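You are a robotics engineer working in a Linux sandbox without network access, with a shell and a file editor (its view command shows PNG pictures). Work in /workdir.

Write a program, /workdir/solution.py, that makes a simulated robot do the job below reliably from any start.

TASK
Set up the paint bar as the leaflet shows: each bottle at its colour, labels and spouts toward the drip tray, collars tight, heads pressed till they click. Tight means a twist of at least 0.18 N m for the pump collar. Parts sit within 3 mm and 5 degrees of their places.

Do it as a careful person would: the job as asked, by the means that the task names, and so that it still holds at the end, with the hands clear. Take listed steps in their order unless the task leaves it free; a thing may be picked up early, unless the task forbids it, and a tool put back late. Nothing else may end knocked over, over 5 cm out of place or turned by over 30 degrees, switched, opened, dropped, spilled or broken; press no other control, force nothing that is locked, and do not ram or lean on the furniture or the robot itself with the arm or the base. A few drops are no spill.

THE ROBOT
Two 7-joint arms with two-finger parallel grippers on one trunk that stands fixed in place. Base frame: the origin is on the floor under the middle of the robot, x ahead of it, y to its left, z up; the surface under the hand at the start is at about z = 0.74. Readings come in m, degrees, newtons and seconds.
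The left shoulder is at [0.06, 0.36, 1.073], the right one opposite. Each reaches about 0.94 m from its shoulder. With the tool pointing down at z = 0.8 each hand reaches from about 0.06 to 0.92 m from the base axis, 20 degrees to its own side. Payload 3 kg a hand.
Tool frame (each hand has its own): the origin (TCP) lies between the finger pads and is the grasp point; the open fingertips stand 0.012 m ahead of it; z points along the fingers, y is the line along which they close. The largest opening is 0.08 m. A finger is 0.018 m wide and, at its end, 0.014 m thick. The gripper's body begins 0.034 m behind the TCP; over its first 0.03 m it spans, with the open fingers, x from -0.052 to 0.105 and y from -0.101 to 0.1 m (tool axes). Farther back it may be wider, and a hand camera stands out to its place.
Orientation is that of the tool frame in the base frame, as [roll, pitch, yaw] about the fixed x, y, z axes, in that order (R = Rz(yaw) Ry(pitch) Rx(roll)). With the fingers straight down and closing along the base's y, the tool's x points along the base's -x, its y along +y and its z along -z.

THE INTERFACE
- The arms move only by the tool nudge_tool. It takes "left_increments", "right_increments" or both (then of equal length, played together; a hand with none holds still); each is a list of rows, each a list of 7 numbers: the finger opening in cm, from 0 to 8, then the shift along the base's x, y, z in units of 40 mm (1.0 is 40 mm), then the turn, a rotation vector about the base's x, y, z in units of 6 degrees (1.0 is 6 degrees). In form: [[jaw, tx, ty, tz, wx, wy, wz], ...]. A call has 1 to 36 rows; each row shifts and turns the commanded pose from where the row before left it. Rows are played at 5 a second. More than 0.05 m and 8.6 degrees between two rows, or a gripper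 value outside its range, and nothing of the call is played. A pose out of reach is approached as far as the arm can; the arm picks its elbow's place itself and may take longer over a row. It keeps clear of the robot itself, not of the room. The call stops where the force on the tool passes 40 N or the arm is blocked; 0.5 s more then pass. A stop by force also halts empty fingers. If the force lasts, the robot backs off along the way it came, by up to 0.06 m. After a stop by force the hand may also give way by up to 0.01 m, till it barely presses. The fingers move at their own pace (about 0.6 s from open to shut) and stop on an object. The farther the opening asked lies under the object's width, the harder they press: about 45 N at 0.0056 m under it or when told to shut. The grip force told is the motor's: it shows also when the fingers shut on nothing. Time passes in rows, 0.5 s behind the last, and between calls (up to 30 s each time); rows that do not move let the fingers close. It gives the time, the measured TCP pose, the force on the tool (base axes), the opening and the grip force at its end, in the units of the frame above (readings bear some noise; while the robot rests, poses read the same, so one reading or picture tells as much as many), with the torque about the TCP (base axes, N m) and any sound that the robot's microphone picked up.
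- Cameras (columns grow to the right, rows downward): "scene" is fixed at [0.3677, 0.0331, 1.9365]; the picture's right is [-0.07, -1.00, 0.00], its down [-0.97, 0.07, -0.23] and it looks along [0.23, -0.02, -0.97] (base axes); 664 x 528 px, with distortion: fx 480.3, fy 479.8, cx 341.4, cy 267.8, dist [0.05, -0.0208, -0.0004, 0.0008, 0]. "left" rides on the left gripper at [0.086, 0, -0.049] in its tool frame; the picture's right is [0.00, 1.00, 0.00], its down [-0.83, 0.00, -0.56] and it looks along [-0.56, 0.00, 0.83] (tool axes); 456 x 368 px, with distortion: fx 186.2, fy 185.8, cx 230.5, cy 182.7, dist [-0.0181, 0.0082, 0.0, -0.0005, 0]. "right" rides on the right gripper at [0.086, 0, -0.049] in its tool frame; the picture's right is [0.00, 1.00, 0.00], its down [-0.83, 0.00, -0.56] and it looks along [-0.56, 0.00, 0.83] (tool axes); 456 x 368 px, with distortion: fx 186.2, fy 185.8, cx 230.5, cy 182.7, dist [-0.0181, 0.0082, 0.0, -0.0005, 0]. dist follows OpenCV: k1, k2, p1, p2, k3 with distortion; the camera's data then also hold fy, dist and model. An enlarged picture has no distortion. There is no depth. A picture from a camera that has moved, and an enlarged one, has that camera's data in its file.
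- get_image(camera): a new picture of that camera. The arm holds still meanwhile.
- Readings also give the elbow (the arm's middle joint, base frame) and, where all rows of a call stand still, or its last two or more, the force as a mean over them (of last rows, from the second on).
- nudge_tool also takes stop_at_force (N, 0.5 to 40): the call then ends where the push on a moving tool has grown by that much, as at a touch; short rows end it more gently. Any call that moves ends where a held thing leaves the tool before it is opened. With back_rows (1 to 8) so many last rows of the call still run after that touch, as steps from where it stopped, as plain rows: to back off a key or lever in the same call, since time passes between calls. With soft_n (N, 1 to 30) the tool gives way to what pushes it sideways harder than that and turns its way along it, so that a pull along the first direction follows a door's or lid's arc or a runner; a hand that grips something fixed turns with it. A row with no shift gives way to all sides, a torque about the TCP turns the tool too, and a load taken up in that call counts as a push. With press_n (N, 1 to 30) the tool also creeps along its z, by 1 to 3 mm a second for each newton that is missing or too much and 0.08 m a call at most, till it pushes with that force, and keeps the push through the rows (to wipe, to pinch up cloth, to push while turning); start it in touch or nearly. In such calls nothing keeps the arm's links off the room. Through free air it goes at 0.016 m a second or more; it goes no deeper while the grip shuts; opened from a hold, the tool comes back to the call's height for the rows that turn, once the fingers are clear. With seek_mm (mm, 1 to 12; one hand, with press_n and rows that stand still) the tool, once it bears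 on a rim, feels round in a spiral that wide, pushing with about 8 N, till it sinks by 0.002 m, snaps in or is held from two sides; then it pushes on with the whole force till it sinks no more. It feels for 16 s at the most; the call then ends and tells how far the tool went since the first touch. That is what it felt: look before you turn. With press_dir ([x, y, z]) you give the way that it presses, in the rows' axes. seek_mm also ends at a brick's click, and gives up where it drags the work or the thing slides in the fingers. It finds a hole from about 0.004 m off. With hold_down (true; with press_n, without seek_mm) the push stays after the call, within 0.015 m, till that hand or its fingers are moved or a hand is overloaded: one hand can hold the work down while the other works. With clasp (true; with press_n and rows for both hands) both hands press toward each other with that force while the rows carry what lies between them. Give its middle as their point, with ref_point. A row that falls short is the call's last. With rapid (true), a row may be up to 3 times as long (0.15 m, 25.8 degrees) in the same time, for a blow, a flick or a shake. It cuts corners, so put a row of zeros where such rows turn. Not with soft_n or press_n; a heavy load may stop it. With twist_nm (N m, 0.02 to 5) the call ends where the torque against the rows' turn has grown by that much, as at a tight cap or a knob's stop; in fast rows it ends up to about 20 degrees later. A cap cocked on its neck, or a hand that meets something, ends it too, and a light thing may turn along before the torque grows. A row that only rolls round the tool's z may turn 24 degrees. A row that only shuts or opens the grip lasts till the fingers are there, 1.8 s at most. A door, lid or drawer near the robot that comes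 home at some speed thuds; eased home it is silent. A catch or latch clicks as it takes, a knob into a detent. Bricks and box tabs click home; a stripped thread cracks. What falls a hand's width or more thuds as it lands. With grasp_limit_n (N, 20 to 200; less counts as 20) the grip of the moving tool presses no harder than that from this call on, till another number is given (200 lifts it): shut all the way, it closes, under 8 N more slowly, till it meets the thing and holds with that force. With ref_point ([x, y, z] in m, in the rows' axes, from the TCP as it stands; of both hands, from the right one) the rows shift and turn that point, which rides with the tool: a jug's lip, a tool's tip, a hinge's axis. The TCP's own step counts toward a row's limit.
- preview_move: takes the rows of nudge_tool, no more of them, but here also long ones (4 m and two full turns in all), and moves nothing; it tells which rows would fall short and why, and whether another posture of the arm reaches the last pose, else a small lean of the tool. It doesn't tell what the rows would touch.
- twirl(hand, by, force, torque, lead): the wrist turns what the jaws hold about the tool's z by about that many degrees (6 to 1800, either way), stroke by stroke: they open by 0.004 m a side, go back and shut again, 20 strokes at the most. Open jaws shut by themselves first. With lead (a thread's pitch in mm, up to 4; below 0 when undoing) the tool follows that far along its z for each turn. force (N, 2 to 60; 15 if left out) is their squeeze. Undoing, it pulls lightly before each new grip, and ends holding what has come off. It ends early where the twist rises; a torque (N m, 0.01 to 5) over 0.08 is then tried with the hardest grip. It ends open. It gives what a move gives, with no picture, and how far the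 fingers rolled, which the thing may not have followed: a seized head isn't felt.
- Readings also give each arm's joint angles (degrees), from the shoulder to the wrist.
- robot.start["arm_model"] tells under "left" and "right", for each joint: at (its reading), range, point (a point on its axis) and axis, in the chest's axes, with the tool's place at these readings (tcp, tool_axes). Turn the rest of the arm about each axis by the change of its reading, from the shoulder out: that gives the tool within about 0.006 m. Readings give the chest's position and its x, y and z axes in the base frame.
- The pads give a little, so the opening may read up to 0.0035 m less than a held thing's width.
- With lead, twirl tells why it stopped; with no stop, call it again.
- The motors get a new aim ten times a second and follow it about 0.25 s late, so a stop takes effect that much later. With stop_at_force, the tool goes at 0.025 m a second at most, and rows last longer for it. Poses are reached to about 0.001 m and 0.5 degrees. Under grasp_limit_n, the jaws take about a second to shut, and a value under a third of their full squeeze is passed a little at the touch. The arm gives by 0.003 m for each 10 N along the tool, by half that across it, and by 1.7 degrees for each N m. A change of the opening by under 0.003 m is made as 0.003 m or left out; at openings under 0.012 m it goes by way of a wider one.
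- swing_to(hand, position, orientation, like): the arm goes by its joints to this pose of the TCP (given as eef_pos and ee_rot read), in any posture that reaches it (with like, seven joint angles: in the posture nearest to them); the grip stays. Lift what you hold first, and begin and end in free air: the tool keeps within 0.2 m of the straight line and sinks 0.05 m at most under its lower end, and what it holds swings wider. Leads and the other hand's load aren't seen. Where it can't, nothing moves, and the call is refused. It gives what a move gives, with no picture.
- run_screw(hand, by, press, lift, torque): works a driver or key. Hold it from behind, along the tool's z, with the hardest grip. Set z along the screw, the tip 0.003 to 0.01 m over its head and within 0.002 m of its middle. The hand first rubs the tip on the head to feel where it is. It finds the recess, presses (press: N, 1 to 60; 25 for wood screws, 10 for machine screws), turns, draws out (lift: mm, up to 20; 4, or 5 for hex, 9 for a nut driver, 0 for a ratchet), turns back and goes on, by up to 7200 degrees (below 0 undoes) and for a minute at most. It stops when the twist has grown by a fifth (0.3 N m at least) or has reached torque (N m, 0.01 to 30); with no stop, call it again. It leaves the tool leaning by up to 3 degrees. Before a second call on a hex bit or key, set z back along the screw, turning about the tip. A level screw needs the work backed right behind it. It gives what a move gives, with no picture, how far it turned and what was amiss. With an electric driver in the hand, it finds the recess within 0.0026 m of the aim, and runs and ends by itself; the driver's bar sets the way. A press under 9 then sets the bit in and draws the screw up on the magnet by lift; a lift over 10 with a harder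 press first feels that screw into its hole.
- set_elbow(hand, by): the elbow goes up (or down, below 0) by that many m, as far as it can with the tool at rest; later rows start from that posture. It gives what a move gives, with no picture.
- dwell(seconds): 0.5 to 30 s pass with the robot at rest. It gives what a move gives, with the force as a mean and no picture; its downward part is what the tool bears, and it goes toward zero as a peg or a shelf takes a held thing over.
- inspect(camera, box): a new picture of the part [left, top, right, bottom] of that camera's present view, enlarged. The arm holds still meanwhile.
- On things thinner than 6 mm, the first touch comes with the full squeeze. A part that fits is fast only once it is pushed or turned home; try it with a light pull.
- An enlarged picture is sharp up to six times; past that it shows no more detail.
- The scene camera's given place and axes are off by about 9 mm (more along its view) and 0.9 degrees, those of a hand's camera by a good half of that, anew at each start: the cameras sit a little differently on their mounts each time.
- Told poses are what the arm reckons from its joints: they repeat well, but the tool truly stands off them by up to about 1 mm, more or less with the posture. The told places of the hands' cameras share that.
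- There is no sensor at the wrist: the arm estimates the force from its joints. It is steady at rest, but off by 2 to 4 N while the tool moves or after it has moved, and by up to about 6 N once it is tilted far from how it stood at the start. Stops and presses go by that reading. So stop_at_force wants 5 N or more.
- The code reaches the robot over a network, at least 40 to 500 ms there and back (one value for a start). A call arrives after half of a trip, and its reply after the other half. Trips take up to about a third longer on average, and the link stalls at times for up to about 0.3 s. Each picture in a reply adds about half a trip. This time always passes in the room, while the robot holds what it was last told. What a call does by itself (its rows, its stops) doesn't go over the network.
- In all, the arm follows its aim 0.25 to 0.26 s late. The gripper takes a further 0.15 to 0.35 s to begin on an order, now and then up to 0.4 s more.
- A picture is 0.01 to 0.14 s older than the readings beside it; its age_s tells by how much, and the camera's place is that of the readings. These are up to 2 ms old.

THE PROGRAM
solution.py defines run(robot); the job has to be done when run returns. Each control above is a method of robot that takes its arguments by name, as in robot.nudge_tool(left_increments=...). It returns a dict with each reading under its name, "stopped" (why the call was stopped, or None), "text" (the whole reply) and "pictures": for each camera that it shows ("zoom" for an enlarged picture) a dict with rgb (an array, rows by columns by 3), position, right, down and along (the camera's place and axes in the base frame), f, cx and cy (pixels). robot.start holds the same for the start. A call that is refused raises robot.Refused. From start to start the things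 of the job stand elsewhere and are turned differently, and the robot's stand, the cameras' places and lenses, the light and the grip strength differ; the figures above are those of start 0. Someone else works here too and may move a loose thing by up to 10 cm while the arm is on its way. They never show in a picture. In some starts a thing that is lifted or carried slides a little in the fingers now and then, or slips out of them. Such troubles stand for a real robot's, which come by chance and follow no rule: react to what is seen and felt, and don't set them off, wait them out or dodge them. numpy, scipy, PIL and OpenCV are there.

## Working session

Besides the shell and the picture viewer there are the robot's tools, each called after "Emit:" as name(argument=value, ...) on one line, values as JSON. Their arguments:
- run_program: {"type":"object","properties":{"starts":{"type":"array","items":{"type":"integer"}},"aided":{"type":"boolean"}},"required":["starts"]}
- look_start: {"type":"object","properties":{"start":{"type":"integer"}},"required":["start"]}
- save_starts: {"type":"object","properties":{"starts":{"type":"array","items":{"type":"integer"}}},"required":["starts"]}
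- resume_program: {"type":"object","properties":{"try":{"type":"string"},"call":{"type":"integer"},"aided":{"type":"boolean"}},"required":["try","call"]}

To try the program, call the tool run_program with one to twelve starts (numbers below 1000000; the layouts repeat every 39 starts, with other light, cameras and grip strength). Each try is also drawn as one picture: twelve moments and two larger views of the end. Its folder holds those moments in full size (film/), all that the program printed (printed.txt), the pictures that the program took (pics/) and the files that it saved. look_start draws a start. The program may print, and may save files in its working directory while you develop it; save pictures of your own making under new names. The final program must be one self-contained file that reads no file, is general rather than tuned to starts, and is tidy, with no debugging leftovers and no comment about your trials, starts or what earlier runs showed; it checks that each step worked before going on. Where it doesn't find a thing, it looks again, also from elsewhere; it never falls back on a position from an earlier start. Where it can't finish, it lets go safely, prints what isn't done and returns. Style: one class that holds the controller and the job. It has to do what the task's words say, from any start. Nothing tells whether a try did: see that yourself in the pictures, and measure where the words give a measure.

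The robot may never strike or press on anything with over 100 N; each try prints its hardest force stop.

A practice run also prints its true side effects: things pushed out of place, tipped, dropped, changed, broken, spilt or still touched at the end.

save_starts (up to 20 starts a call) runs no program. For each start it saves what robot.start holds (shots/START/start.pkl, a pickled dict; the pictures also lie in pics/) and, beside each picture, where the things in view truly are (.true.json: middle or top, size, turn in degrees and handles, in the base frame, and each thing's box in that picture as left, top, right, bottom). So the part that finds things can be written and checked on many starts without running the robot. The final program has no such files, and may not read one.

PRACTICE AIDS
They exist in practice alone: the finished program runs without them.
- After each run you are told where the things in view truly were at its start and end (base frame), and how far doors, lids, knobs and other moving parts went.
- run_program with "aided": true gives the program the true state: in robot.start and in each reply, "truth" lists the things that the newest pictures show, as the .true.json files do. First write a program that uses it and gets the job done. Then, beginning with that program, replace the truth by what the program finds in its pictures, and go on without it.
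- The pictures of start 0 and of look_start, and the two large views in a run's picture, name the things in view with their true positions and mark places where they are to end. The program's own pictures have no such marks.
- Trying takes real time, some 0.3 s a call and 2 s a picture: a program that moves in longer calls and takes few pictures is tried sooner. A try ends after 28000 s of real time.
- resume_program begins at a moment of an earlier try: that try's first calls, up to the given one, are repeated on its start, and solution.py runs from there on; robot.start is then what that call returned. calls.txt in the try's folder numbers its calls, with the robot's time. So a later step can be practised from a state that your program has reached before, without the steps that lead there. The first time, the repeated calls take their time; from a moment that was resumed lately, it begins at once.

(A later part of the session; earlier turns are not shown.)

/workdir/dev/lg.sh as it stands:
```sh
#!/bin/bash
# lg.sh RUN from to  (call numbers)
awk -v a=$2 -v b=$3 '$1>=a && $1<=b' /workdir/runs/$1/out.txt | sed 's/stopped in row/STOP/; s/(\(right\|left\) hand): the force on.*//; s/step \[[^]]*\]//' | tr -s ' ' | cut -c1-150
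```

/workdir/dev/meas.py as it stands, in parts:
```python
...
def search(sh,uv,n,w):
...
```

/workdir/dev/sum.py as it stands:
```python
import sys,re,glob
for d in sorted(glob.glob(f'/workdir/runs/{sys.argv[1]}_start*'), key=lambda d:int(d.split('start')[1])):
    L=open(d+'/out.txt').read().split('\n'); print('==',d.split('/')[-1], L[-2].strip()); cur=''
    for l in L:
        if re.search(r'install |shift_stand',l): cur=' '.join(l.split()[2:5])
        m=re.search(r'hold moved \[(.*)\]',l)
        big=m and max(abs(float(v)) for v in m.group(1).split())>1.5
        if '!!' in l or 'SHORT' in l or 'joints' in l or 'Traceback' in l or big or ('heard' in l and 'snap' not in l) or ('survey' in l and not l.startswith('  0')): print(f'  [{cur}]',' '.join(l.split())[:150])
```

Emit:
run_program(starts=[5,6,7,8,9,11,12,13,15,16,17,19], aided=true)

```text
start 5: the program ran to its end; ended at 2311 s after 1250 calls; force stops 0; side effects: none; picture: runs/019_start5/film.png
truly, at the start (base frame, m): paint bar stand middle [0.731, 0.0, 0.761], turned -16.0 degrees; square yellow paint bottle middle [0.599, 0.349, 0.796], turned -115.0 degrees; pump barrel middle [0.833, -0.192, 0.813], turned -82.0 degrees; square blue paint bottle middle [0.458, 0.396, 0.796], turned -7.0 degrees; pump barrel middle [0.843, -0.261, 0.813], turned -82.0 degrees; square green paint bottle middle [0.59, 0.196, 0.796], turned 85.0 degrees; pump barrel middle [0.853, -0.33, 0.813], turned -82.0 degrees; drip tray middle [0.799, 0.299, 0.748], turned -99.0 degrees; steel grate middle [0.693, 0.347, 0.752], turned 103.0 degrees; pump collar middle [0.512, -0.031, 0.748], turned 15.0 degrees; pump head middle [0.729, -0.207, 0.774], turned -82.0 degrees; pump collar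 middle [0.427, -0.14, 0.748], turned -49.0 degrees; pump head middle [0.739, -0.276, 0.774], turned -82.0 degrees; pump collar middle [0.504, -0.319, 0.748], turned 91.0 degrees; pump head middle [0.749, -0.345, 0.774], turned -82.0 degrees; drying board middle [0.752, -0.274, 0.788], turned -82.0 degrees
truly, at the end (base frame, m): paint bar stand middle [0.639, 0.0, 0.761], turned -76.0 degrees; square yellow paint bottle middle [0.654, 0.081, 0.808], turned -77.0 degrees; pump barrel middle [0.654, 0.081, 0.841], turned 104.0 degrees; square blue paint bottle middle [0.672, 0.008, 0.808], turned -76.0 degrees; pump barrel middle [0.673, 0.008, 0.841], turned -16.0 degrees; square green paint bottle middle [0.689, -0.063, 0.808], turned -76.0 degrees; pump barrel middle [0.689, -0.063, 0.841], turned -40.0 degrees; drip tray middle [0.605, -0.009, 0.758], turned -77.0 degrees; steel grate middle [0.605, -0.009, 0.766], turned 103.0 degrees; pump collar middle [0.689, -0.063, 0.86], turned 168.0 degrees; pump head middle [0.728, -0.208, 0.78], turned -78.0 degrees; pump collar middle [0.654, 0.081, 0.86], turned 128.0 degrees; pump head middle [0.739, -0.276, 0.774], turned -82.0 degrees; pump collar middle [0.673, 0.008, 0.86], turned -89.0 degrees; pump head middle [0.749, -0.345, 0.774], turned -82.0 degrees; drying board middle [0.752, -0.274, 0.788], turned -82.0 degrees
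the tray doesn't sit right
the tray doesn't sit right
the grate has moved
the head doesn't go into its place
the head doesn't go into its place
the head can't be found
the head can't be found
the head can't be found
Stopped: the head can't be found

start 6: the program ran to its end; ended at 1401 s after 758 calls; force stops 0; side effects: none; picture: runs/019_start6/film.png
truly, at the start (base frame, m): paint bar stand middle [0.753, 0.008, 0.761], turned -180.0 degrees; square yellow paint bottle middle [0.614, 0.184, 0.796], turned 58.0 degrees; pump barrel middle [0.806, -0.13, 0.813], turned -83.0 degrees; square blue paint bottle middle [0.61, 0.371, 0.796], turned -116.0 degrees; pump barrel middle [0.815, -0.199, 0.813], turned -83.0 degrees; square green paint bottle middle [0.766, 0.198, 0.796], turned -146.0 degrees; pump barrel middle [0.824, -0.269, 0.813], turned -83.0 degrees; drip tray middle [0.766, 0.42, 0.748], turned -89.0 degrees; steel grate middle [0.478, 0.519, 0.752], turned 20.0 degrees; pump collar middle [0.617, -0.135, 0.754], turned 19.0 degrees; pump head middle [0.702, -0.143, 0.774], turned -83.0 degrees; pump collar middle [0.543, -0.249, 0.748], turned -167.0 degrees; pump head middle [0.711, -0.212, 0.774], turned -83.0 degrees; pump collar middle [0.646, -0.406, 0.748], turned 32.0 degrees; pump head middle [0.719, -0.282, 0.774], turned -83.0 degrees; drying board middle [0.723, -0.211, 0.788], turned -83.0 degrees
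truly, at the end (base frame, m): paint bar stand middle [0.53, -0.01, 0.761], turned -136.0 degrees; square yellow paint bottle middle [0.607, 0.016, 0.808], turned -135.0 degrees; pump barrel middle [0.607, 0.016, 0.841], turned -46.0 degrees; square blue paint bottle middle [0.554, -0.035, 0.808], turned -136.0 degrees; pump barrel middle [0.554, -0.035, 0.841], turned 52.0 degrees; square green paint bottle middle [0.501, -0.087, 0.808], turned -136.0 degrees; pump barrel middle [0.5, -0.087, 0.841], turned -38.0 degrees; drip tray middle [0.506, 0.015, 0.758], turned -136.0 degrees; steel grate middle [0.506, 0.013, 0.766], turned 44.0 degrees; pump collar middle [0.616, -0.135, 0.754], turned 20.0 degrees; pump head middle [0.702, -0.143, 0.774], turned -83.0 degrees; pump collar middle [0.607, 0.016, 0.86], turned 46.0 degrees; pump head middle [0.711, -0.212, 0.774], turned -83.0 degrees; pump collar middle [0.554, -0.035, 0.863], turned -134.0 degrees; pump head middle [0.719, -0.282, 0.774], turned -83.0 degrees
the arm falls short of its goal
the left camera can't get a view of the barrel
the barrel can't be found
the barrel can't be found
the barrel can't be found
Stopped: the barrel can't be found

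start 7: the program ran to its end; ended at 1917 s after 932 calls; force stops 0; side effects: none; picture: runs/019_start7/film.png
truly, at the start (base frame, m): paint bar stand middle [0.525, 0.03, 0.761], turned 14.0 degrees; square yellow paint bottle middle [0.483, 0.329, 0.796], turned -167.0 degrees; pump barrel middle [0.889, -0.161, 0.813], turned -99.0 degrees; square blue paint bottle middle [0.582, 0.331, 0.796], turned -143.0 degrees; pump barrel middle [0.878, -0.23, 0.813], turned -99.0 degrees; square green paint bottle middle [0.604, 0.238, 0.796], turned -84.0 degrees; pump barrel middle [0.867, -0.299, 0.813], turned -99.0 degrees; drip tray middle [0.789, 0.258, 0.748], turned -93.0 degrees; steel grate middle [0.688, 0.389, 0.752], turned 107.0 degrees; pump collar middle [0.544, -0.168, 0.748], turned -148.0 degrees; pump head middle [0.786, -0.144, 0.774], turned -99.0 degrees; pump collar middle [0.475, -0.245, 0.748], turned 22.0 degrees; pump head middle [0.774, -0.213, 0.774], turned -99.0 degrees; pump collar middle [0.484, -0.325, 0.748], turned 102.0 degrees; pump head middle [0.763, -0.282, 0.774], turned -99.0 degrees; drying board middle [0.787, -0.215, 0.788], turned -99.0 degrees
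truly, at the end (base frame, m): paint bar stand middle [0.525, 0.031, 0.761], turned 14.0 degrees; square yellow paint bottle middle [0.446, 0.046, 0.808], turned 13.0 degrees; pump barrel middle [0.445, 0.046, 0.841], turned -69.0 degrees; square blue paint bottle middle [0.518, 0.064, 0.808], turned 14.0 degrees; pump barrel middle [0.518, 0.064, 0.841], turned -39.0 degrees; square green paint bottle middle [0.589, 0.081, 0.808], turned 14.0 degrees; pump barrel middle [0.588, 0.081, 0.841], turned -73.0 degrees; drip tray middle [0.533, -0.005, 0.758], turned 14.0 degrees; steel grate middle [0.533, -0.005, 0.766], turned -166.0 degrees; pump collar middle [0.518, 0.064, 0.86], turned 33.0 degrees; pump head middle [0.819, -0.19, 0.755], turned 35.0 degrees; pump collar middle [0.446, 0.046, 0.86], turned -149.0 degrees; pump head middle [0.774, -0.213, 0.774], turned -99.0 degrees; pump collar middle [0.589, 0.081, 0.86], turned -55.0 degrees; pump head middle [0.763, -0.282, 0.774], turned -99.0 degrees; paint bar leaflet middle [0.967, 0.305, 0.873], turned -90.0 degrees
the collar has moved
the head has slipped out of the fingers
the right camera can't get a view of the head
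the head can't be found
the head can't be found
the head can't be found
Stopped: the head can't be found

start 8: the program ran to its end; ended at 2051 s after 1095 calls; force stops 0; side effects: pb head2 is still touched; picture: runs/019_start8/film.png
truly, at the start (base frame, m): paint bar stand middle [0.763, -0.018, 0.761], turned 180.0 degrees; square yellow paint bottle middle [0.629, 0.368, 0.796], turned -39.0 degrees; pump barrel middle [0.878, -0.158, 0.813], turned -70.0 degrees; square blue paint bottle middle [0.436, 0.318, 0.796], turned 133.0 degrees; pump barrel middle [0.902, -0.223, 0.813], turned -70.0 degrees; square green paint bottle middle [0.729, 0.202, 0.796], turned -65.0 degrees; pump barrel middle [0.927, -0.289, 0.813], turned -70.0 degrees; drip tray middle [0.832, 0.326, 0.748], turned -90.0 degrees; steel grate middle [0.759, 0.377, 0.752], turned 84.0 degrees; pump collar middle [0.571, -0.039, 0.748], turned -50.0 degrees; pump head middle [0.779, -0.194, 0.774], turned -70.0 degrees; pump collar middle [0.596, -0.131, 0.748], turned 127.0 degrees; pump head middle [0.804, -0.26, 0.774], turned -70.0 degrees; pump collar middle [0.544, -0.334, 0.748], turned 27.0 degrees; pump head middle [0.828, -0.325, 0.774], turned -70.0 degrees; drying board middle [0.816, -0.255, 0.788], turned -70.0 degrees
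truly, at the end (base frame, m): paint bar stand middle [0.521, 0.1, 0.761], turned -150.0 degrees; square yellow paint bottle middle [0.602, 0.107, 0.808], turned -151.0 degrees; pump barrel middle [0.602, 0.108, 0.841], turned -62.0 degrees; square blue paint bottle middle [0.537, 0.071, 0.808], turned -150.0 degrees; square green paint bottle middle [0.478, 0.049, 0.838], turned -148.0 degrees; pump barrel middle [0.478, 0.049, 0.871], turned -27.0 degrees; drip tray middle [0.503, 0.131, 0.758], turned -150.0 degrees; steel grate middle [0.503, 0.131, 0.766], turned 30.0 degrees; pump collar middle [0.478, 0.049, 0.89], turned 145.0 degrees; pump head middle [0.59, 0.13, 0.905], turned -151.0 degrees; pump collar middle [0.537, 0.071, 0.86], turned -40.0 degrees; pump head middle [0.525, 0.093, 0.905], turned -150.0 degrees; pump collar middle [0.602, 0.107, 0.86], turned -138.0 degrees; pump head middle [0.829, -0.328, 0.809], turned -70.0 degrees; drying board middle [0.816, -0.256, 0.788], turned -69.0 degrees
the barrel can't be found
the head doesn't go into its place
the head doesn't go into its place
the head doesn't go into its place
the head doesn't go into its place
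Stopped: the head doesn't go into its place

start 9: the program ran to its end; ended at 1485 s after 774 calls; force stops 0; side effects: none; picture: runs/019_start9/film.png
truly, at the start (base frame, m): paint bar stand middle [0.529, 0.035, 0.761], turned -6.0 degrees; square yellow paint bottle middle [0.526, 0.342, 0.796], turned 164.0 degrees; pump barrel middle [0.82, -0.146, 0.813], turned -91.0 degrees; square blue paint bottle middle [0.548, 0.487, 0.796], turned 25.0 degrees; pump barrel middle [0.819, -0.216, 0.813], turned -91.0 degrees; square green paint bottle middle [0.709, 0.159, 0.796], turned -155.0 degrees; pump barrel middle [0.818, -0.286, 0.813], turned -91.0 degrees; drip tray middle [0.806, 0.369, 0.748], turned -98.0 degrees; steel grate middle [0.659, 0.336, 0.752], turned -135.0 degrees; pump collar middle [0.538, -0.143, 0.748], turned 7.0 degrees; pump head middle [0.715, -0.145, 0.774], turned -91.0 degrees; pump collar middle [0.599, -0.235, 0.752], turned 28.0 degrees; pump head middle [0.713, -0.215, 0.774], turned -91.0 degrees; pump collar middle [0.427, -0.281, 0.748], turned -53.0 degrees; pump head middle [0.712, -0.285, 0.774], turned -91.0 degrees; drying board middle [0.726, -0.215, 0.788], turned -91.0 degrees
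truly, at the end (base frame, m): paint bar stand middle [0.529, 0.035, 0.761], turned -6.0 degrees; square yellow paint bottle middle [0.458, 0.077, 0.808], turned -6.0 degrees; pump barrel middle [0.458, 0.078, 0.841], turned -11.0 degrees; square blue paint bottle middle [0.533, 0.07, 0.808], turned -6.0 degrees; pump barrel middle [0.534, 0.07, 0.841], turned -37.0 degrees; square green paint bottle middle [0.607, 0.062, 0.808], turned -6.0 degrees; pump barrel middle [0.607, 0.063, 0.841], turned -61.0 degrees; drip tray middle [0.526, 0.0, 0.758], turned 173.0 degrees; steel grate middle [0.525, 0.0, 0.766], turned 173.0 degrees; pump collar middle [0.458, 0.077, 0.86], turned -162.0 degrees; pump head middle [0.456, 0.053, 0.905], turned -6.0 degrees; pump collar middle [0.607, 0.062, 0.86], turned -140.0 degrees; pump head middle [0.531, 0.045, 0.906], turned -6.0 degrees; pump collar middle [0.533, 0.07, 0.86], turned 137.0 degrees; pump head middle [0.605, 0.038, 0.906], turned -6.0 degrees
the tray doesn't sit right

start 11: the program ran to its end; ended at 1934 s after 1083 calls; force stops 0; side effects: none; picture: runs/019_start11/film.png
truly, at the start (base frame, m): paint bar stand middle [0.706, 0.054, 0.761], turned -3.0 degrees; square yellow paint bottle middle [0.546, 0.364, 0.796], turned 160.0 degrees; pump barrel middle [0.856, -0.103, 0.813], turned -77.0 degrees; square blue paint bottle middle [0.705, 0.372, 0.796], turned 66.0 degrees; pump barrel middle [0.871, -0.171, 0.813], turned -77.0 degrees; square green paint bottle middle [0.497, 0.187, 0.796], turned -164.0 degrees; pump barrel middle [0.886, -0.239, 0.813], turned -77.0 degrees; drip tray middle [0.797, 0.302, 0.748], turned -87.0 degrees; steel grate middle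 [0.629, 0.31, 0.752], turned -89.0 degrees; pump collar middle [0.464, -0.128, 0.748], turned 136.0 degrees; pump head middle [0.753, -0.126, 0.774], turned -77.0 degrees; pump collar middle [0.692, -0.211, 0.754], turned -77.0 degrees; pump head middle [0.768, -0.194, 0.774], turned -77.0 degrees; pump collar middle [0.574, -0.252, 0.748], turned 79.0 degrees; pump head middle [0.784, -0.262, 0.774], turned -77.0 degrees; drying board middle [0.781, -0.191, 0.788], turned -77.0 degrees
truly, at the end (base frame, m): paint bar stand middle [0.581, 0.041, 0.761], turned 12.0 degrees; square yellow paint bottle middle [0.501, 0.059, 0.808], turned 11.0 degrees; pump barrel middle [0.502, 0.06, 0.841], turned -50.0 degrees; square blue paint bottle middle [0.401, -0.032, 0.764], turned -172.0 degrees; pump barrel middle [0.368, -0.033, 0.764], turned -88.0 degrees; square green paint bottle middle [0.646, 0.089, 0.808], turned 12.0 degrees; pump barrel middle [0.646, 0.089, 0.841], turned -49.0 degrees; drip tray middle [0.587, 0.005, 0.758], turned -168.0 degrees; steel grate middle [0.588, 0.005, 0.766], turned -168.0 degrees; pump collar middle [0.646, 0.09, 0.86], turned -41.0 degrees; pump head middle [0.507, 0.035, 0.905], turned 12.0 degrees; pump collar middle [0.349, -0.034, 0.764], turned 92.0 degrees; pump head middle [0.768, -0.194, 0.774], turned -77.0 degrees; pump collar middle [0.501, 0.059, 0.86], turned -77.0 degrees; pump head middle [0.784, -0.262, 0.774], turned -77.0 degrees; drying board middle [0.781, -0.191, 0.788], turned -77.0 degrees
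the barrel can't be found
the barrel can't be found
the barrel can't be found
the barrel can't be found
the barrel can't be found
Stopped: the barrel can't be found

start 12: the program ran to its end; ended at 2773 s after 1369 calls; force stops 0; side effects: pb head1 is still touched; picture: runs/019_start12/film.png
truly, at the start (base frame, m): paint bar stand middle [0.591, 0.068, 0.761], turned -177.0 degrees; square yellow paint bottle middle [0.617, 0.351, 0.796], turned -178.0 degrees; pump barrel middle [0.855, -0.168, 0.813], turned -107.0 degrees; square blue paint bottle middle [0.554, 0.592, 0.796], turned 56.0 degrees; pump barrel middle [0.834, -0.235, 0.813], turned -107.0 degrees; square green paint bottle middle [0.603, 0.21, 0.796], turned 22.0 degrees; pump barrel middle [0.814, -0.302, 0.813], turned -107.0 degrees; drip tray middle [0.775, 0.386, 0.748], turned 97.0 degrees; steel grate middle [0.69, 0.325, 0.752], turned -93.0 degrees; pump collar middle [0.53, -0.135, 0.748], turned 58.0 degrees; pump head middle [0.754, -0.137, 0.774], turned -107.0 degrees; pump collar middle [0.648, -0.195, 0.754], turned 26.0 degrees; pump head middle [0.734, -0.204, 0.774], turned -107.0 degrees; pump collar middle [0.446, -0.263, 0.748], turned -145.0 degrees; pump head middle [0.714, -0.272, 0.774], turned -107.0 degrees; drying board middle [0.746, -0.208, 0.788], turned -107.0 degrees
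truly, at the end (base frame, m): paint bar stand middle [0.591, 0.068, 0.761], turned -177.0 degrees; square yellow paint bottle middle [0.666, 0.037, 0.808], turned -177.0 degrees; pump barrel middle [0.666, 0.037, 0.841], turned -22.0 degrees; square blue paint bottle middle [0.605, 0.013, 0.838], turned -170.0 degrees; pump barrel middle [0.605, 0.013, 0.871], turned -82.0 degrees; square green paint bottle middle [0.519, 0.032, 0.808], turned -178.0 degrees; pump barrel middle [0.52, 0.031, 0.841], turned -58.0 degrees; drip tray middle [0.59, 0.105, 0.758], turned 3.0 degrees; steel grate middle [0.589, 0.105, 0.766], turned -178.0 degrees; pump collar middle [0.605, 0.013, 0.89], turned -125.0 degrees; pump head middle [0.665, 0.062, 0.905], turned -178.0 degrees; pump collar middle [0.519, 0.032, 0.86], turned -134.0 degrees; pump head middle [0.553, 0.083, 0.938], turned -177.0 degrees; pump collar middle [0.666, 0.037, 0.86], turned 55.0 degrees; pump head middle [0.713, -0.272, 0.774], turned -107.0 degrees; drying board middle [0.746, -0.208, 0.788], turned -107.0 degrees
the head doesn't go into its place
the head doesn't go into its place
the head doesn't go into its place
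the head doesn't go into its place
the head doesn't go into its place
Stopped: the head doesn't go into its place

start 13: the program ran to its end; ended at 1888 s after 1067 calls; force stops 0; side effects: none; picture: runs/019_start13/film.png
truly, at the start (base frame, m): paint bar stand middle [0.729, 0.068, 0.761], turned -55.0 degrees; square yellow paint bottle middle [0.468, 0.361, 0.796], turned 107.0 degrees; pump barrel middle [0.809, -0.217, 0.813], turned -97.0 degrees; square blue paint bottle middle [0.575, 0.467, 0.796], turned 151.0 degrees; pump barrel middle [0.8, -0.286, 0.813], turned -97.0 degrees; square green paint bottle middle [0.562, 0.267, 0.796], turned -30.0 degrees; pump barrel middle [0.791, -0.355, 0.813], turned -97.0 degrees; drip tray middle [0.774, 0.346, 0.748], turned -101.0 degrees; steel grate middle [0.669, 0.357, 0.752], turned 77.0 degrees; pump collar middle [0.554, -0.027, 0.748], turned 35.0 degrees; pump head middle [0.705, -0.203, 0.774], turned -97.0 degrees; pump collar middle [0.463, -0.153, 0.748], turned -39.0 degrees; pump head middle [0.696, -0.273, 0.774], turned -97.0 degrees; pump collar middle [0.617, -0.287, 0.754], turned 164.0 degrees; pump head middle [0.687, -0.342, 0.774], turned -97.0 degrees; drying board middle [0.709, -0.274, 0.788], turned -97.0 degrees
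truly, at the end (base frame, m): paint bar stand middle [0.46, 0.14, 0.761], turned -55.0 degrees; square yellow paint bottle middle [0.446, 0.221, 0.808], turned -55.0 degrees; pump barrel middle [0.446, 0.222, 0.841], turned -56.0 degrees; square blue paint bottle middle [0.489, 0.159, 0.808], turned -55.0 degrees; pump barrel middle [0.489, 0.159, 0.841], turned -57.0 degrees; square green paint bottle middle [0.531, 0.099, 0.808], turned -55.0 degrees; pump barrel middle [0.53, 0.099, 0.841], turned -56.0 degrees; drip tray middle [0.431, 0.119, 0.758], turned -55.0 degrees; steel grate middle [0.432, 0.119, 0.766], turned 125.0 degrees; pump collar middle [0.531, 0.099, 0.86], turned -156.0 degrees; pump head middle [0.425, 0.209, 0.905], turned -60.0 degrees; pump collar middle [0.446, 0.221, 0.86], turned 163.0 degrees; pump head middle [0.696, -0.273, 0.774], turned -97.0 degrees; pump collar middle [0.489, 0.159, 0.86], turned 9.0 degrees; pump head middle [0.687, -0.342, 0.774], turned -97.0 degrees
the head doesn't sit right
the head doesn't sit right
the head doesn't sit right
the head doesn't sit right
the head doesn't sit right
Stopped: the head doesn't sit right

start 15: the program ran to its end; ended at 1945 s after 1087 calls; force stops 0; side effects: none; picture: runs/019_start15/film.png
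truly, at the start (base frame, m): paint bar stand middle [0.644, 0.132, 0.761], turned -64.0 degrees; square yellow paint bottle middle [0.492, 0.383, 0.796], turned 71.0 degrees; pump barrel middle [0.834, -0.111, 0.813], turned -93.0 degrees; square blue paint bottle middle [0.482, 0.504, 0.796], turned -63.0 degrees; pump barrel middle [0.83, -0.181, 0.813], turned -93.0 degrees; square green paint bottle middle [0.606, 0.322, 0.796], turned -73.0 degrees; pump barrel middle [0.827, -0.251, 0.813], turned -93.0 degrees; drip tray middle [0.782, 0.486, 0.748], turned -62.0 degrees; steel grate middle [0.608, 0.511, 0.752], turned -84.0 degrees; pump collar middle [0.479, -0.029, 0.748], turned -78.0 degrees; pump head middle [0.729, -0.106, 0.774], turned -93.0 degrees; pump collar middle [0.651, -0.133, 0.754], turned -3.0 degrees; pump head middle [0.725, -0.176, 0.774], turned -93.0 degrees; pump collar middle [0.638, -0.296, 0.753], turned -42.0 degrees; pump head middle [0.722, -0.246, 0.774], turned -93.0 degrees; drying board middle [0.738, -0.177, 0.788], turned -93.0 degrees
truly, at the end (base frame, m): paint bar stand middle [0.56, 0.121, 0.761], turned -50.0 degrees; square yellow paint bottle middle [0.522, 0.18, 0.838], turned -82.0 degrees; pump barrel middle [0.522, 0.18, 0.871], turned -83.0 degrees; square blue paint bottle middle [0.586, 0.143, 0.808], turned -48.0 degrees; pump barrel middle [0.586, 0.143, 0.841], turned 60.0 degrees; square green paint bottle middle [0.633, 0.086, 0.808], turned -49.0 degrees; pump barrel middle [0.634, 0.086, 0.841], turned -52.0 degrees; drip tray middle [0.533, 0.097, 0.758], turned -49.0 degrees; steel grate middle [0.533, 0.097, 0.766], turned -50.0 degrees; pump collar middle [0.633, 0.086, 0.86], turned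 99.0 degrees; pump head middle [0.729, -0.106, 0.774], turned -93.0 degrees; pump collar middle [0.586, 0.143, 0.86], turned 178.0 degrees; pump head middle [0.725, -0.176, 0.774], turned -93.0 degrees; pump collar middle [0.522, 0.18, 0.89], turned 135.0 degrees; pump head middle [0.722, -0.246, 0.774], turned -93.0 degrees
the tray doesn't sit right
the barrel can't be found
the barrel can't be found
the barrel can't be found
the barrel can't be found
the barrel can't be found
Stopped: the barrel can't be found

start 16: the program ran to its end; ended at 2205 s after 1203 calls; force stops 0; side effects: pb head0 is still touched; picture: runs/019_start16/film.png
truly, at the start (base frame, m): paint bar stand middle [0.678, 0.097, 0.761], turned -43.0 degrees; square yellow paint bottle middle [0.48, 0.281, 0.796], turned -154.0 degrees; pump barrel middle [0.785, -0.12, 0.813], turned -90.0 degrees; square blue paint bottle middle [0.478, 0.511, 0.796], turned 100.0 degrees; pump barrel middle [0.785, -0.19, 0.813], turned -90.0 degrees; square green paint bottle middle [0.588, 0.374, 0.796], turned -52.0 degrees; pump barrel middle [0.785, -0.26, 0.813], turned -90.0 degrees; drip tray middle [0.794, 0.424, 0.748], turned -97.0 degrees; steel grate middle [0.706, 0.398, 0.752], turned -92.0 degrees; pump collar middle [0.494, 0.046, 0.748], turned -149.0 degrees; pump head middle [0.68, -0.12, 0.774], turned -90.0 degrees; pump collar middle [0.437, -0.19, 0.748], turned -140.0 degrees; pump head middle [0.68, -0.19, 0.774], turned -90.0 degrees; pump collar middle [0.616, -0.345, 0.748], turned 104.0 degrees; pump head middle [0.68, -0.26, 0.774], turned -90.0 degrees; drying board middle [0.693, -0.19, 0.788], turned -90.0 degrees
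truly, at the end (base frame, m): paint bar stand middle [0.6, 0.1, 0.761], turned -58.0 degrees; square yellow paint bottle middle [0.514, -0.038, 0.764], turned 1.0 degrees; pump barrel middle [0.514, -0.072, 0.764], turned 1.0 degrees; square blue paint bottle middle [0.629, 0.119, 0.808], turned -57.0 degrees; pump barrel middle [0.629, 0.119, 0.841], turned 43.0 degrees; square green paint bottle middle [0.668, 0.056, 0.808], turned -57.0 degrees; pump barrel middle [0.668, 0.057, 0.841], turned -36.0 degrees; drip tray middle [0.57, 0.08, 0.758], turned -58.0 degrees; steel grate middle [0.57, 0.082, 0.766], turned -58.0 degrees; pump collar middle [0.514, -0.091, 0.764], turned 1.0 degrees; pump head middle [0.681, -0.118, 0.81], turned -91.0 degrees; pump collar middle [0.629, 0.119, 0.86], turned 60.0 degrees; pump head middle [0.68, -0.19, 0.774], turned -90.0 degrees; pump collar middle [0.668, 0.056, 0.86], turned -61.0 degrees; pump head middle [0.68, -0.26, 0.774], turned -90.0 degrees; drying board middle [0.693, -0.19, 0.788], turned -90.0 degrees
the grate doesn't sit right
the fingers met something above the grate
the head doesn't go into its place
the head doesn't go into its place
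the head doesn't go into its place
the barrel can't be found
the head doesn't go into its place
Stopped: the head doesn't go into its place

start 17: the program ran to its end; ended at 1838 s after 837 calls; force stops 0; side effects: pb head0 is still touched; picture: runs/019_start17/film.png
truly, at the start (base frame, m): paint bar stand middle [0.641, 0.106, 0.761], turned 62.0 degrees; square yellow paint bottle middle [0.466, 0.346, 0.796], turned 10.0 degrees; pump barrel middle [0.792, -0.137, 0.813], turned -86.0 degrees; square blue paint bottle middle [0.611, 0.455, 0.796], turned -3.0 degrees; pump barrel middle [0.797, -0.207, 0.813], turned -86.0 degrees; square green paint bottle middle [0.712, 0.292, 0.796], turned 6.0 degrees; pump barrel middle [0.803, -0.276, 0.813], turned -86.0 degrees; drip tray middle [0.804, 0.383, 0.748], turned -84.0 degrees; steel grate middle [0.696, 0.473, 0.752], turned -80.0 degrees; pump collar middle [0.511, -0.079, 0.748], turned 90.0 degrees; pump head middle [0.687, -0.145, 0.774], turned -86.0 degrees; pump collar middle [0.615, -0.221, 0.754], turned -86.0 degrees; pump head middle [0.692, -0.215, 0.774], turned -86.0 degrees; pump collar middle [0.498, -0.226, 0.748], turned -54.0 degrees; pump head middle [0.698, -0.285, 0.774], turned -86.0 degrees; drying board middle [0.705, -0.214, 0.788], turned -86.0 degrees
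truly, at the end (base frame, m): paint bar stand middle [0.521, 0.119, 0.761], turned 77.0 degrees; square yellow paint bottle middle [0.628, -0.059, 0.764], turned 65.0 degrees; pump barrel middle [0.658, -0.073, 0.764], turned -115.0 degrees; square blue paint bottle middle [0.487, 0.127, 0.808], turned 78.0 degrees; pump barrel middle [0.488, 0.127, 0.841], turned -42.0 degrees; square green paint bottle middle [0.504, 0.199, 0.808], turned 77.0 degrees; pump barrel middle [0.504, 0.198, 0.841], turned -42.0 degrees; drip tray middle [0.556, 0.111, 0.758], turned -103.0 degrees; steel grate middle [0.556, 0.111, 0.766], turned -102.0 degrees; pump collar middle [0.504, 0.199, 0.86], turned -85.0 degrees; pump head middle [0.686, -0.151, 0.805], turned -78.0 degrees; pump collar middle [0.487, 0.127, 0.86], turned 131.0 degrees; pump head middle [0.692, -0.215, 0.774], turned -86.0 degrees; pump collar middle [0.675, -0.082, 0.764], turned 65.0 degrees; pump head middle [0.698, -0.285, 0.774], turned -86.0 degrees; drying board middle [0.705, -0.214, 0.788], turned -86.0 degrees
the tray has slipped out of the fingers
the grate has slipped out of the fingers
the barrel can't be found
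the head has shifted in the fingers
the head has shifted in the fingers
the head has shifted in the fingers
the head has shifted in the fingers
Stopped: the head has shifted in the fingers

start 19: the program ran to its end; ended at 1967 s after 1003 calls; force stops 0; side effects: none; picture: runs/019_start19/film.png
truly, at the start (base frame, m): paint bar stand middle [0.583, 0.163, 0.761], turned -82.0 degrees; square yellow paint bottle middle [0.514, 0.407, 0.796], turned 146.0 degrees; pump barrel middle [0.828, -0.122, 0.813], turned -104.0 degrees; square blue paint bottle middle [0.602, 0.509, 0.796], turned 2.0 degrees; pump barrel middle [0.81, -0.19, 0.813], turned -104.0 degrees; square green paint bottle middle [0.606, 0.377, 0.796], turned 64.0 degrees; pump barrel middle [0.793, -0.257, 0.813], turned -104.0 degrees; drip tray middle [0.796, 0.51, 0.748], turned 73.0 degrees; steel grate middle [0.695, 0.428, 0.752], turned 93.0 degrees; pump collar middle [0.691, -0.032, 0.753], turned 173.0 degrees; pump head middle [0.726, -0.095, 0.774], turned -104.0 degrees; pump collar middle [0.455, -0.01, 0.748], turned 95.0 degrees; pump head middle [0.708, -0.163, 0.774], turned -104.0 degrees; pump collar middle [0.574, -0.23, 0.753], turned -166.0 degrees; pump head middle [0.691, -0.231, 0.774], turned -104.0 degrees; drying board middle [0.721, -0.166, 0.788], turned -104.0 degrees
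truly, at the end (base frame, m): paint bar stand middle [0.582, 0.163, 0.761], turned -82.0 degrees; square yellow paint bottle middle [0.727, 0.25, 0.764], turned -69.0 degrees; pump barrel middle [0.759, 0.261, 0.765], turned -69.0 degrees; square blue paint bottle middle [0.616, 0.168, 0.808], turned -81.0 degrees; pump barrel middle [0.616, 0.168, 0.841], turned -56.0 degrees; square green paint bottle middle [0.627, 0.095, 0.808], turned -82.0 degrees; pump barrel middle [0.627, 0.095, 0.841], turned -81.0 degrees; drip tray middle [0.547, 0.157, 0.758], turned 98.0 degrees; steel grate middle [0.547, 0.158, 0.766], turned 98.0 degrees; pump collar middle [0.776, 0.269, 0.764], turned -69.0 degrees; pump head middle [0.726, -0.097, 0.773], turned -100.0 degrees; pump collar middle [0.627, 0.095, 0.86], turned -89.0 degrees; pump head middle [0.709, -0.163, 0.774], turned -105.0 degrees; pump collar middle [0.616, 0.168, 0.86], turned 38.0 degrees; pump head middle [0.691, -0.231, 0.774], turned -105.0 degrees; paint bar leaflet middle [0.964, 0.43, 0.873], turned -90.0 degrees
the barrel can't be found
the head doesn't go into its place
the barrel can't be found
the barrel can't be found
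the barrel can't be found
Stopped: the barrel can't be found
```

```bash
cd /workdir; python3 dev/sum.py 019 | grep -v joints | cut -c1-140 | awk '/^==/{n=0} {n++; if(n<=7)print}'
```

```text
== 019_start5 1250  2311  end; real 1947 cpu 81
  [install tray3] 136 254 !! the tray doesn't sit right
  [install tray3] 164 302 !! the tray doesn't sit right
  [install tray3] 183 336 hold moved [-0.3 0.6 0.4 1.6 -0.1 0.3]
  [install grate4] 206 377 !! the grate has moved
  [install grate4] 217 395 survey
  [install head14] 834 1558 survey
== 019_start6 758  1401  end; real 1086 cpu 72
  [install collar9] 549 1012 !! the arm falls short of its goal
  [install collar9] 556 1031 survey
  [install collar9] 578 1070 !! the left camera can't get a view of the barrel
  [install collar9] 583 1083 survey
  [install collar9] 609 1132 survey
  [install collar9] 636 1181 !! the barrel can't be found
== 019_start7 932  1917  end; real 1533 cpu 65
  [install grate4] 105 229 hold moved [ 0.2 0.2 -3.3 -0.4 -0.4 0.1]
  [install collar10] 568 1177 !! the collar has moved
  [install collar10] 578 1199 survey
  [install head14] 714 1467 !! the head has slipped out of the fingers
  [install head14] 724 1487 survey
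  [install head14] 750 1536 !! the right camera can't get a view of the head
== 019_start8 1095  2051  end; real 1919 cpu 54
  [install head16] 842 1594 survey
  [install head16] 857 1630 survey
  [install head16] 874 1668 !! the barrel can't be found
  [install head16] 931 1770 !! the head doesn't go into its place
  [install head16] 986 1864 !! the head doesn't go into its place
  [install head16] 1040 1957 !! the head doesn't go into its place
== 019_start9 774  1485  end; real 1379 cpu 41
  [install tray3] 70 151 hold moved [-0. 0.7 -3.7 -1.6 0.4 0.5]
  [install tray3] 82 169 !! the tray doesn't sit right
== 019_start11 1083  1934  end; real 1580 cpu 70
  [install tray3] 121 222 hold moved [-0.1 -1.4 -2.8 -1.3 0.8 -0.3]
  [install head15] 776 1378 survey
  [install head15] 793 1414 survey
  [install head15] 811 1450 !! the barrel can't be found
  [install head15] 841 1498 survey
  [install head15] 867 1546 survey
== 019_start12 1369  2773  end; real 2460 cpu 83
  [install tray3] 73 160 hold moved [ 0.5 -1.1 -3.1 -0.7 -1.3 0.2]
  [install head15] 796 1577 !! the head doesn't go into its place
  [install head15] 847 1673 survey
  [install head15] 882 1750 survey
  [install head15] 921 1834 survey
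  [install head15] 951 1897 !! the head doesn't go into its place
== 019_start13 1067  1888  end; real 1533 cpu 66
  [install head14] 744 1323 !! the head doesn't sit right
  [install head14] 748 1331 survey
  [install head14] 778 1384 survey
  [install head14] 824 1467 !! the head doesn't sit right
  [install head14] 830 1480 survey
  [install head14] 853 1522 survey
== 019_start15 1087  1945  end; real 1631 cpu 69
  [install tray3] 136 242 !! the tray doesn't sit right
  [install head14] 767 1349 survey
  [install head14] 784 1387 survey
  [install head14] 801 1424 !! the barrel can't be found
  [install head14] 842 1495 survey
  [install head14] 870 1548 survey
== 019_start16 1203  2205  end; real 2000 cpu 63
  [install grate4] 170 309 !! the grate doesn't sit right
  [install grate4] 188 346 !! the fingers met something above the grate
  [install head14] 846 1577 !! the head doesn't go into its place
  [install head14] 985 1809 !! the head doesn't go into its place
  [install head14] 1073 1954 !! the head doesn't go into its place
  [install head14] 1112 2023 . right 6 [586.1 94.3 963.4] F [0.3, -0.9, 0.8] T [-0.02, 0.08, -0.05] w 0.0257 ['heard: thud']
== 019_start17 837  1837  end; real 1568 cpu 51
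  [install tray3] 122 271 . left 28 [750.2 433.8 915.1] F [0.5, -1.4, 0.6] T [0.1, 0.07, 0.04] w 0.0 stopped in row 8 (left hand): the held 
  [install tray3] 122 271 !! the tray has slipped out of the fingers
  [install tray3] 132 292 survey
  [install tray3] 169 375 hold moved [-0.9 0.5 -1.8 0.9 0.5 -0.2]
  [install grate4] 201 439 !! the grate has slipped out of the fingers
  [install head14] 794 1728 survey
== 019_start19 1003  1967  end; real 1668 cpu 63
  [install head14] 693 1334 survey
  [install head14] 709 1373 survey
  [install head14] 726 1414 !! the barrel can't be found
  [install head14] 759 1480 hold moved [-2.3 0.9 -2.9 1.6 5.5 -0.1]
  [install head14] 782 1522 !! the head doesn't go into its place
  [install head14] 828 1609 survey
```

```bash
cd /workdir && dev/lg.sh 019_start19 440 693 | grep -v "  *\. " | cut -c1-170 | awk 'NR<=22 || /head14/{f=1} NR<=22{print} NR>22&&/head14/{g=1} g{print}'; grep twists runs/019_start19/out.txt
```

```text
442 867 fit#93 barrel n2 q 0.97/0.89 at [615.7 167.6 864.7] -82.1 err [ 0.8 -0.3 1.2] tilt 0.2/0
446 876 fit#94 collar n2 q 0.90/0.81 at [ 576.8 -230.3 744.6] 0.5 err [ 0.7 0.1 -0.2] tilt 14.5/14
446 876 take collar9 plan(right cost 4.8 at [ 0. 0. 19.] head -0 lean 0 yaw 120)
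448 884 fit#95 collar n1 q 0.97/0.83 at [ 576.7 -230.1 744.4] 0.3 err [ 0.6 0.4 -0.3] tilt 14.5/14
448 884 fit#96 collar n3 q 0.91/0.84 at [ 576.7 -230.3 744.4] 0.6 err [ 0.7 0.2 -0.4] tilt 14.7/14
453 893 put collar9 right 120
455 898 fit#97 collar n1 q 1.00/0.79 at [616.8 168.8 923.6] 37.4 err [0.8 0.7 0.1] tilt 0.2/0
455 898 hold moved [-0.1 0.4 -0.2 -0.1 0.3 -0. ]
456 898 fit#98 stand n1 q 0.86/0.81 at [582.6 163.2 740. ] -82.4 err [-0.4 0.2 -0. ] dyaw -0.4 tilt 0.1/0
456 898 fit#99 stand n8 q 0.76/0.73 at [582.3 162.9 739.9] -82.2 err [-0.7 -0.1 -0.1] dyaw -0.2 tilt 0.0/0
457 898 fit#100 barrel n1 q 0.93/0.69 at [615.5 168. 864.6] -82.2 err [0.5 0.1 1.1] tilt 0.2/0
457 898 fit#101 barrel n3 q 0.84/0.79 at [615.7 167.6 864.7] -82.2 err [ 0.7 -0.3 1.2] tilt 0.2/0
462 909 tighten right collar9
530 1038 twists 8 3 9 -1 11 16 12 15 10 8 7 8 9 9 9 5 8 10 12 9 6 3 -2 -3 7 1 4 9 14 21 5 -1 13 3 9 5 10 28 39 47 6
532 1041 check_seat right collar9 120
537 1048 fit#102 collar n2 q 0.89/0.83 at [616. 167.7 853. ] 37.8 err [ 0. -0.3 1.5] tilt 0.0/0
537 1048 install collar10 
543 1065 fit#103 barrel n2 q 0.95/0.89 at [627.4 94.7 864.8] -82.2 err [-0.7 0.7 1.3] tilt 0.1/0
547 1073 fit#104 collar n2 q 0.79/0.72 at [454.8 -10.1 740.3] -0.0 err [-0.1 -0. 0.8] tilt 0.7/0
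547 1073 take collar10 plan(left cost 3.8 at [ 0. 0. 19.] head 180 lean 0 yaw 90)
549 1079 fit#105 collar n1 q 0.97/0.82 at [454.8 -10.3 740.3] 0.0 err [-0.1 -0.2 0.8] tilt 0.6/0
549 1079 fit#106 collar n3 q 0.85/0.77 at [454.9 -10.1 740.2] 0.0 err [-0.1 -0.1 0.7] tilt 0.3/0
641 1249 install head14 
648 1266 fit#113 barrel n2 q 0.88/0.80 at [604.9 241.4 863.8] -82.2 err [-0.1 0.5 0.3] tilt 0.1/0
652 1273 fit#114 head n2 q 0.87/0.77 at [ 750.7 -102.1 759.6] -104.6 err [ 0.3 -0.7 -0.7] dyaw -0.6 tilt 0.6/1
652 1273 take head14 plan(right cost 2.1 at [ 0. 0. 25.2] head 90 lean 24 yaw 0)
654 1280 fit#115 head n1 q 0.88/0.54 at [ 750.5 -101.7 759.6] -104.7 err [ 0.2 -0.3 -0.7] dyaw -0.7 tilt 0.6/1
654 1280 fit#116 head n3 q 0.88/0.81 at [ 751. -102.1 759.4] -104.9 err [ 0.5 -0.5 -1.4] dyaw -0.9 tilt 1.7/1
661 1291 put head14 right 0
663 1296 fit#117 head n1 q 0.81/0.37 at [603.4 241.2 923.8] -81.7 err [-0.1 0.6 -0.8] dyaw -0.7 tilt 0.9/1
663 1296 hold moved [-0.6 0.1 0.2 -0.1 1.1 0.6]
664 1296 fit#118 stand n1 q 0.72/0.63 at [581.8 163.2 740. ] -82.4 err [-1.2 0.2 -0. ] dyaw -0.4 tilt 0.0/0
664 1296 fit#119 stand n10 q 0.77/0.73 at [582.3 163. 740. ] -82.2 err [-0.7 0. 0. ] dyaw -0.2 tilt 0.0/0
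665 1296 fit#120 barrel n1 q 0.19/0.22 at [604.9 241.2 863.8] -82.2 err [-0.1 0.2 0.3] tilt 0.1/0
665 1296 fit#121 barrel n1 q 0.19/0.22 at [604.9 241.2 863.8] -82.2 err [-0.1 0.2 0.3] tilt 0.1/0
670 1305 press right
684 1320 -> False
689 1328 fit#122 stand n2 q 0.79/0.71 at [582.7 162.6 740. ] -82.2 err [ 0.7 -0.4 -0. ] dyaw -0.2 tilt 0.0/0
693 1334 fit#123 barrel n2 q 0.06/0.05 at [616.9 231.7 863.9] -82.2 err [14.9 -7.2 -6.6] tilt 0.1/2
693 1334 survey
430   844     twists -11 -31 -36 -19 -27 -30 -26 -12 -29 -24 -35 -20 -24 -23 -21 -19 -14 -40 -36 -21 -25 -23 -28 -43 -30 -20 -42 -20 -26 -22 -40 -28 -24 -36 -27 -31 -26 3 -9 -10 19
530  1038     twists 8 3 9 -1 11 16 12 15 10 8 7 8 9 9 9 5 8 10 12 9 6 3 -2 -3 7 1 4 9 14 21 5 -1 13 3 9 5 10 28 39 47 6
634  1239     twists -34 -26 -24 -30 -23 -20 -36 -27 -25 -21 -29 -39 -24 -28 -42 -24 -29 -24 -28 -33 -31 -42 -28 -21 -36 -17 -41 -29 -29 -25 -34 -36 -35 -29 -27 -21 -32 -24 9 17 16
```

View /workdir/runs/019_start19/film.png

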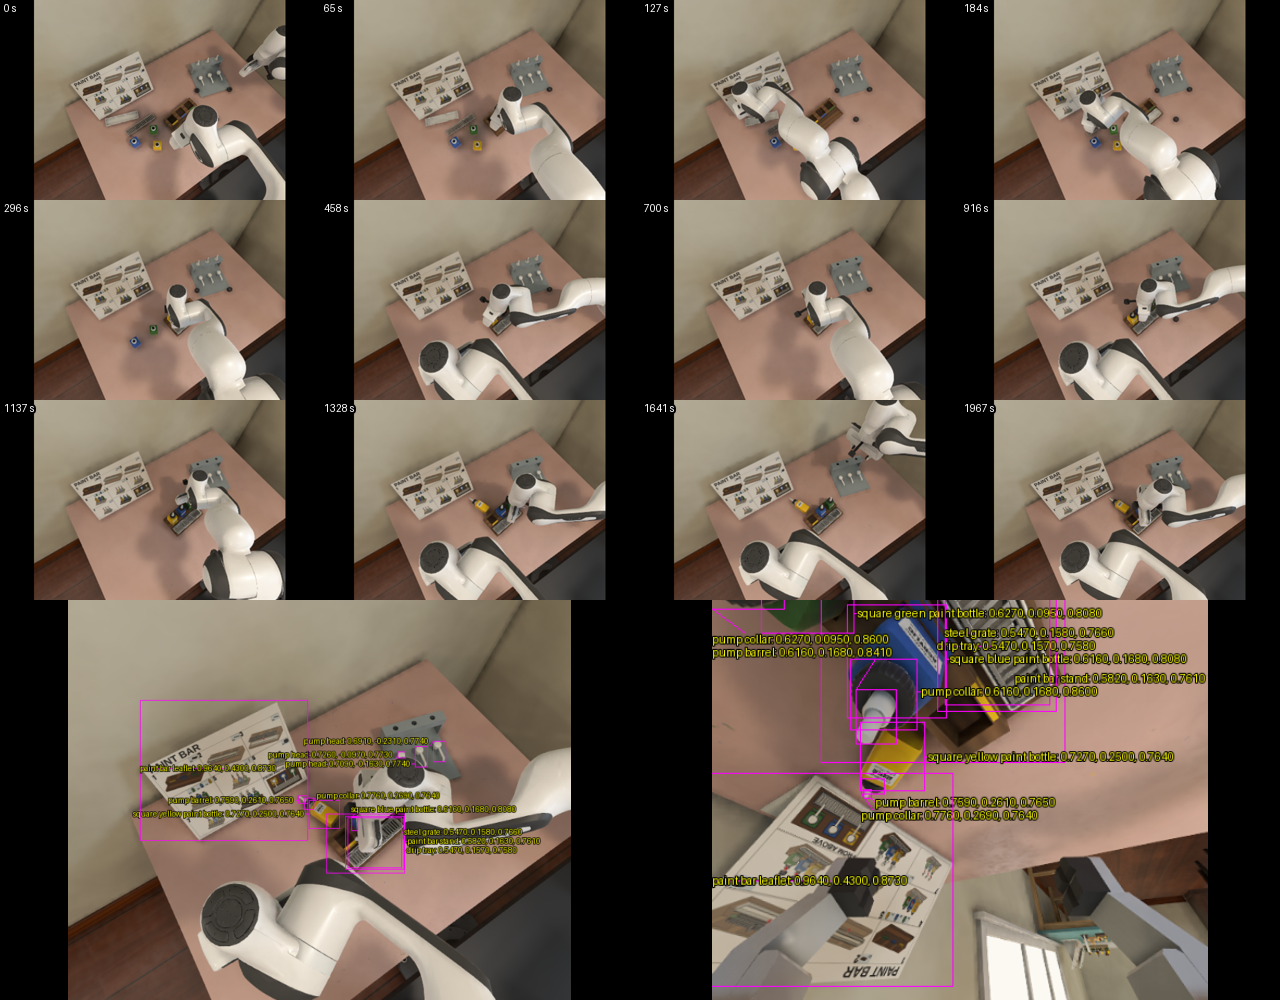

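```bash
cd /workdir && cat > dev/press.py <<'EOF'
import sys,re,glob
for d in sorted(glob.glob(f'/workdir/runs/{sys.argv[1]}_start*'), key=lambda d:int(d.split('start')[1])):
    L=open(d+'/out.txt').read().split('\n'); k=0
    for i,l in enumerate(L):
        if re.search(r'\d+ +press ',l) and k<4:
            k+=1; out=[]; j=i-1
            while j<len(L) and (j<=i or ' . ' in L[j]):
                m=re.search(r'\[\s*\S+\s+\S+\s+(\S+?)\s*\] F \[\S+, \S+, (\S+)\]',L[j])
                if m: out.append(f"{float(m.group(1))-900:.1f}:{float(m.group(2)):.0f}"+('*' if 'heard' in L[j] else '')+('S' if 'stopped' in L[j] else ''))
                j+=1
            tk=[x for x in L[:i] if 'take head' in x][-1]
            print(d.split('start')[1], 'lean',re.search(r'lean (\d+)',tk).group(1), ' '.join(out))
EOF
python3 dev/press.py 019; python3 dev/press.py 018
```

```text
5 lean 12 27.3:2S 27.3:5 27.1:8 27.0:11 27.0:14 27.0:16 26.9:19 26.8:22 26.3:24 25.8:26 21.6:18 18.5:20 18.2:23 18.0:26 17.3:27
5 lean 12 25.8:2S 25.7:5 25.7:7 25.6:10 25.5:13 25.4:16 25.3:18 25.0:20 24.6:23 24.4:25 24.3:28 24.2:32 24.2:34 24.1:37 23.9:40
8 lean 12 22.9:3S 22.9:6 22.7:9 20.9:9 20.5:12 19.9:14 19.2:18 18.8:20 18.4:23 14.4:21*
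8 lean 12 21.8:0S 21.7:4 21.0:7 20.5:10 20.1:12 19.3:14 18.6:16 15.9:17 14.5:18*
9 lean 12 20.9:3S 20.8:6 20.5:10 19.8:11 18.9:15 18.3:17 16.0:16 14.4:17*
9 lean 12 20.6:-0S 20.2:2 20.1:5 20.0:9 19.5:12 19.2:13 18.4:15 15.0:15*
9 lean 12 22.2:2S 22.2:5 22.1:9 20.9:8 20.4:11 19.8:13 19.2:15 18.7:17 18.0:22 15.1:17*
11 lean 12 22.2:3S 22.1:6 20.5:8 20.0:10 19.3:13 18.6:14 18.0:17 17.2:19 13.8:15*
12 lean 24 22.3:-0S 22.2:4 21.7:7 21.0:10 20.5:13 20.0:14 19.2:16 15.5:13*
13 lean 12 27.7:-1S 25.8:0 24.7:3 23.8:5 22.9:6 20.8:6 20.6:9 20.3:11 19.8:14 18.9:17 18.4:19 14.9:16*
19 lean 24 28.4:1S 28.3:3 28.1:7 28.1:9 28.0:12 27.9:13 27.8:16 27.8:19 27.5:22 26.8:24 26.2:25 24.1:24 23.4:26 23.2:29 23.1:31
2 lean 12 23.1:4 22.1:6 21.3:7 19.5:7 19.1:11 18.4:14 18.0:16 17.3:18 16.7:20 13.4:17*
2 lean 12 23.4:3 22.1:6 20.6:5 19.7:8 19.1:11 18.6:14 17.8:17 15.7:15 13.7:15*
2 lean 12 22.5:3 21.8:5 21.1:7 18.8:6 18.4:10 18.3:12 17.4:16 16.8:16 13.2:13*
4 lean 12 23.7:4 22.4:6 20.8:6 20.3:8 19.7:10 19.4:12 18.8:16 18.1:18 15.1:16*
4 lean 12 24.0:0 22.7:3 21.7:5 19.6:5 19.2:8 18.5:10 17.9:13 17.3:16 16.8:18 13.1:15*
4 lean 12 24.3:4 23.9:6 21.6:6 21.0:9 20.5:10 20.0:13 19.1:16 17.1:15 15.2:15*
14 lean 12 23.0:4 22.2:5 21.7:7 19.5:8 19.3:11 18.6:13 18.1:16 17.9:17 17.5:20 13.6:17*
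```

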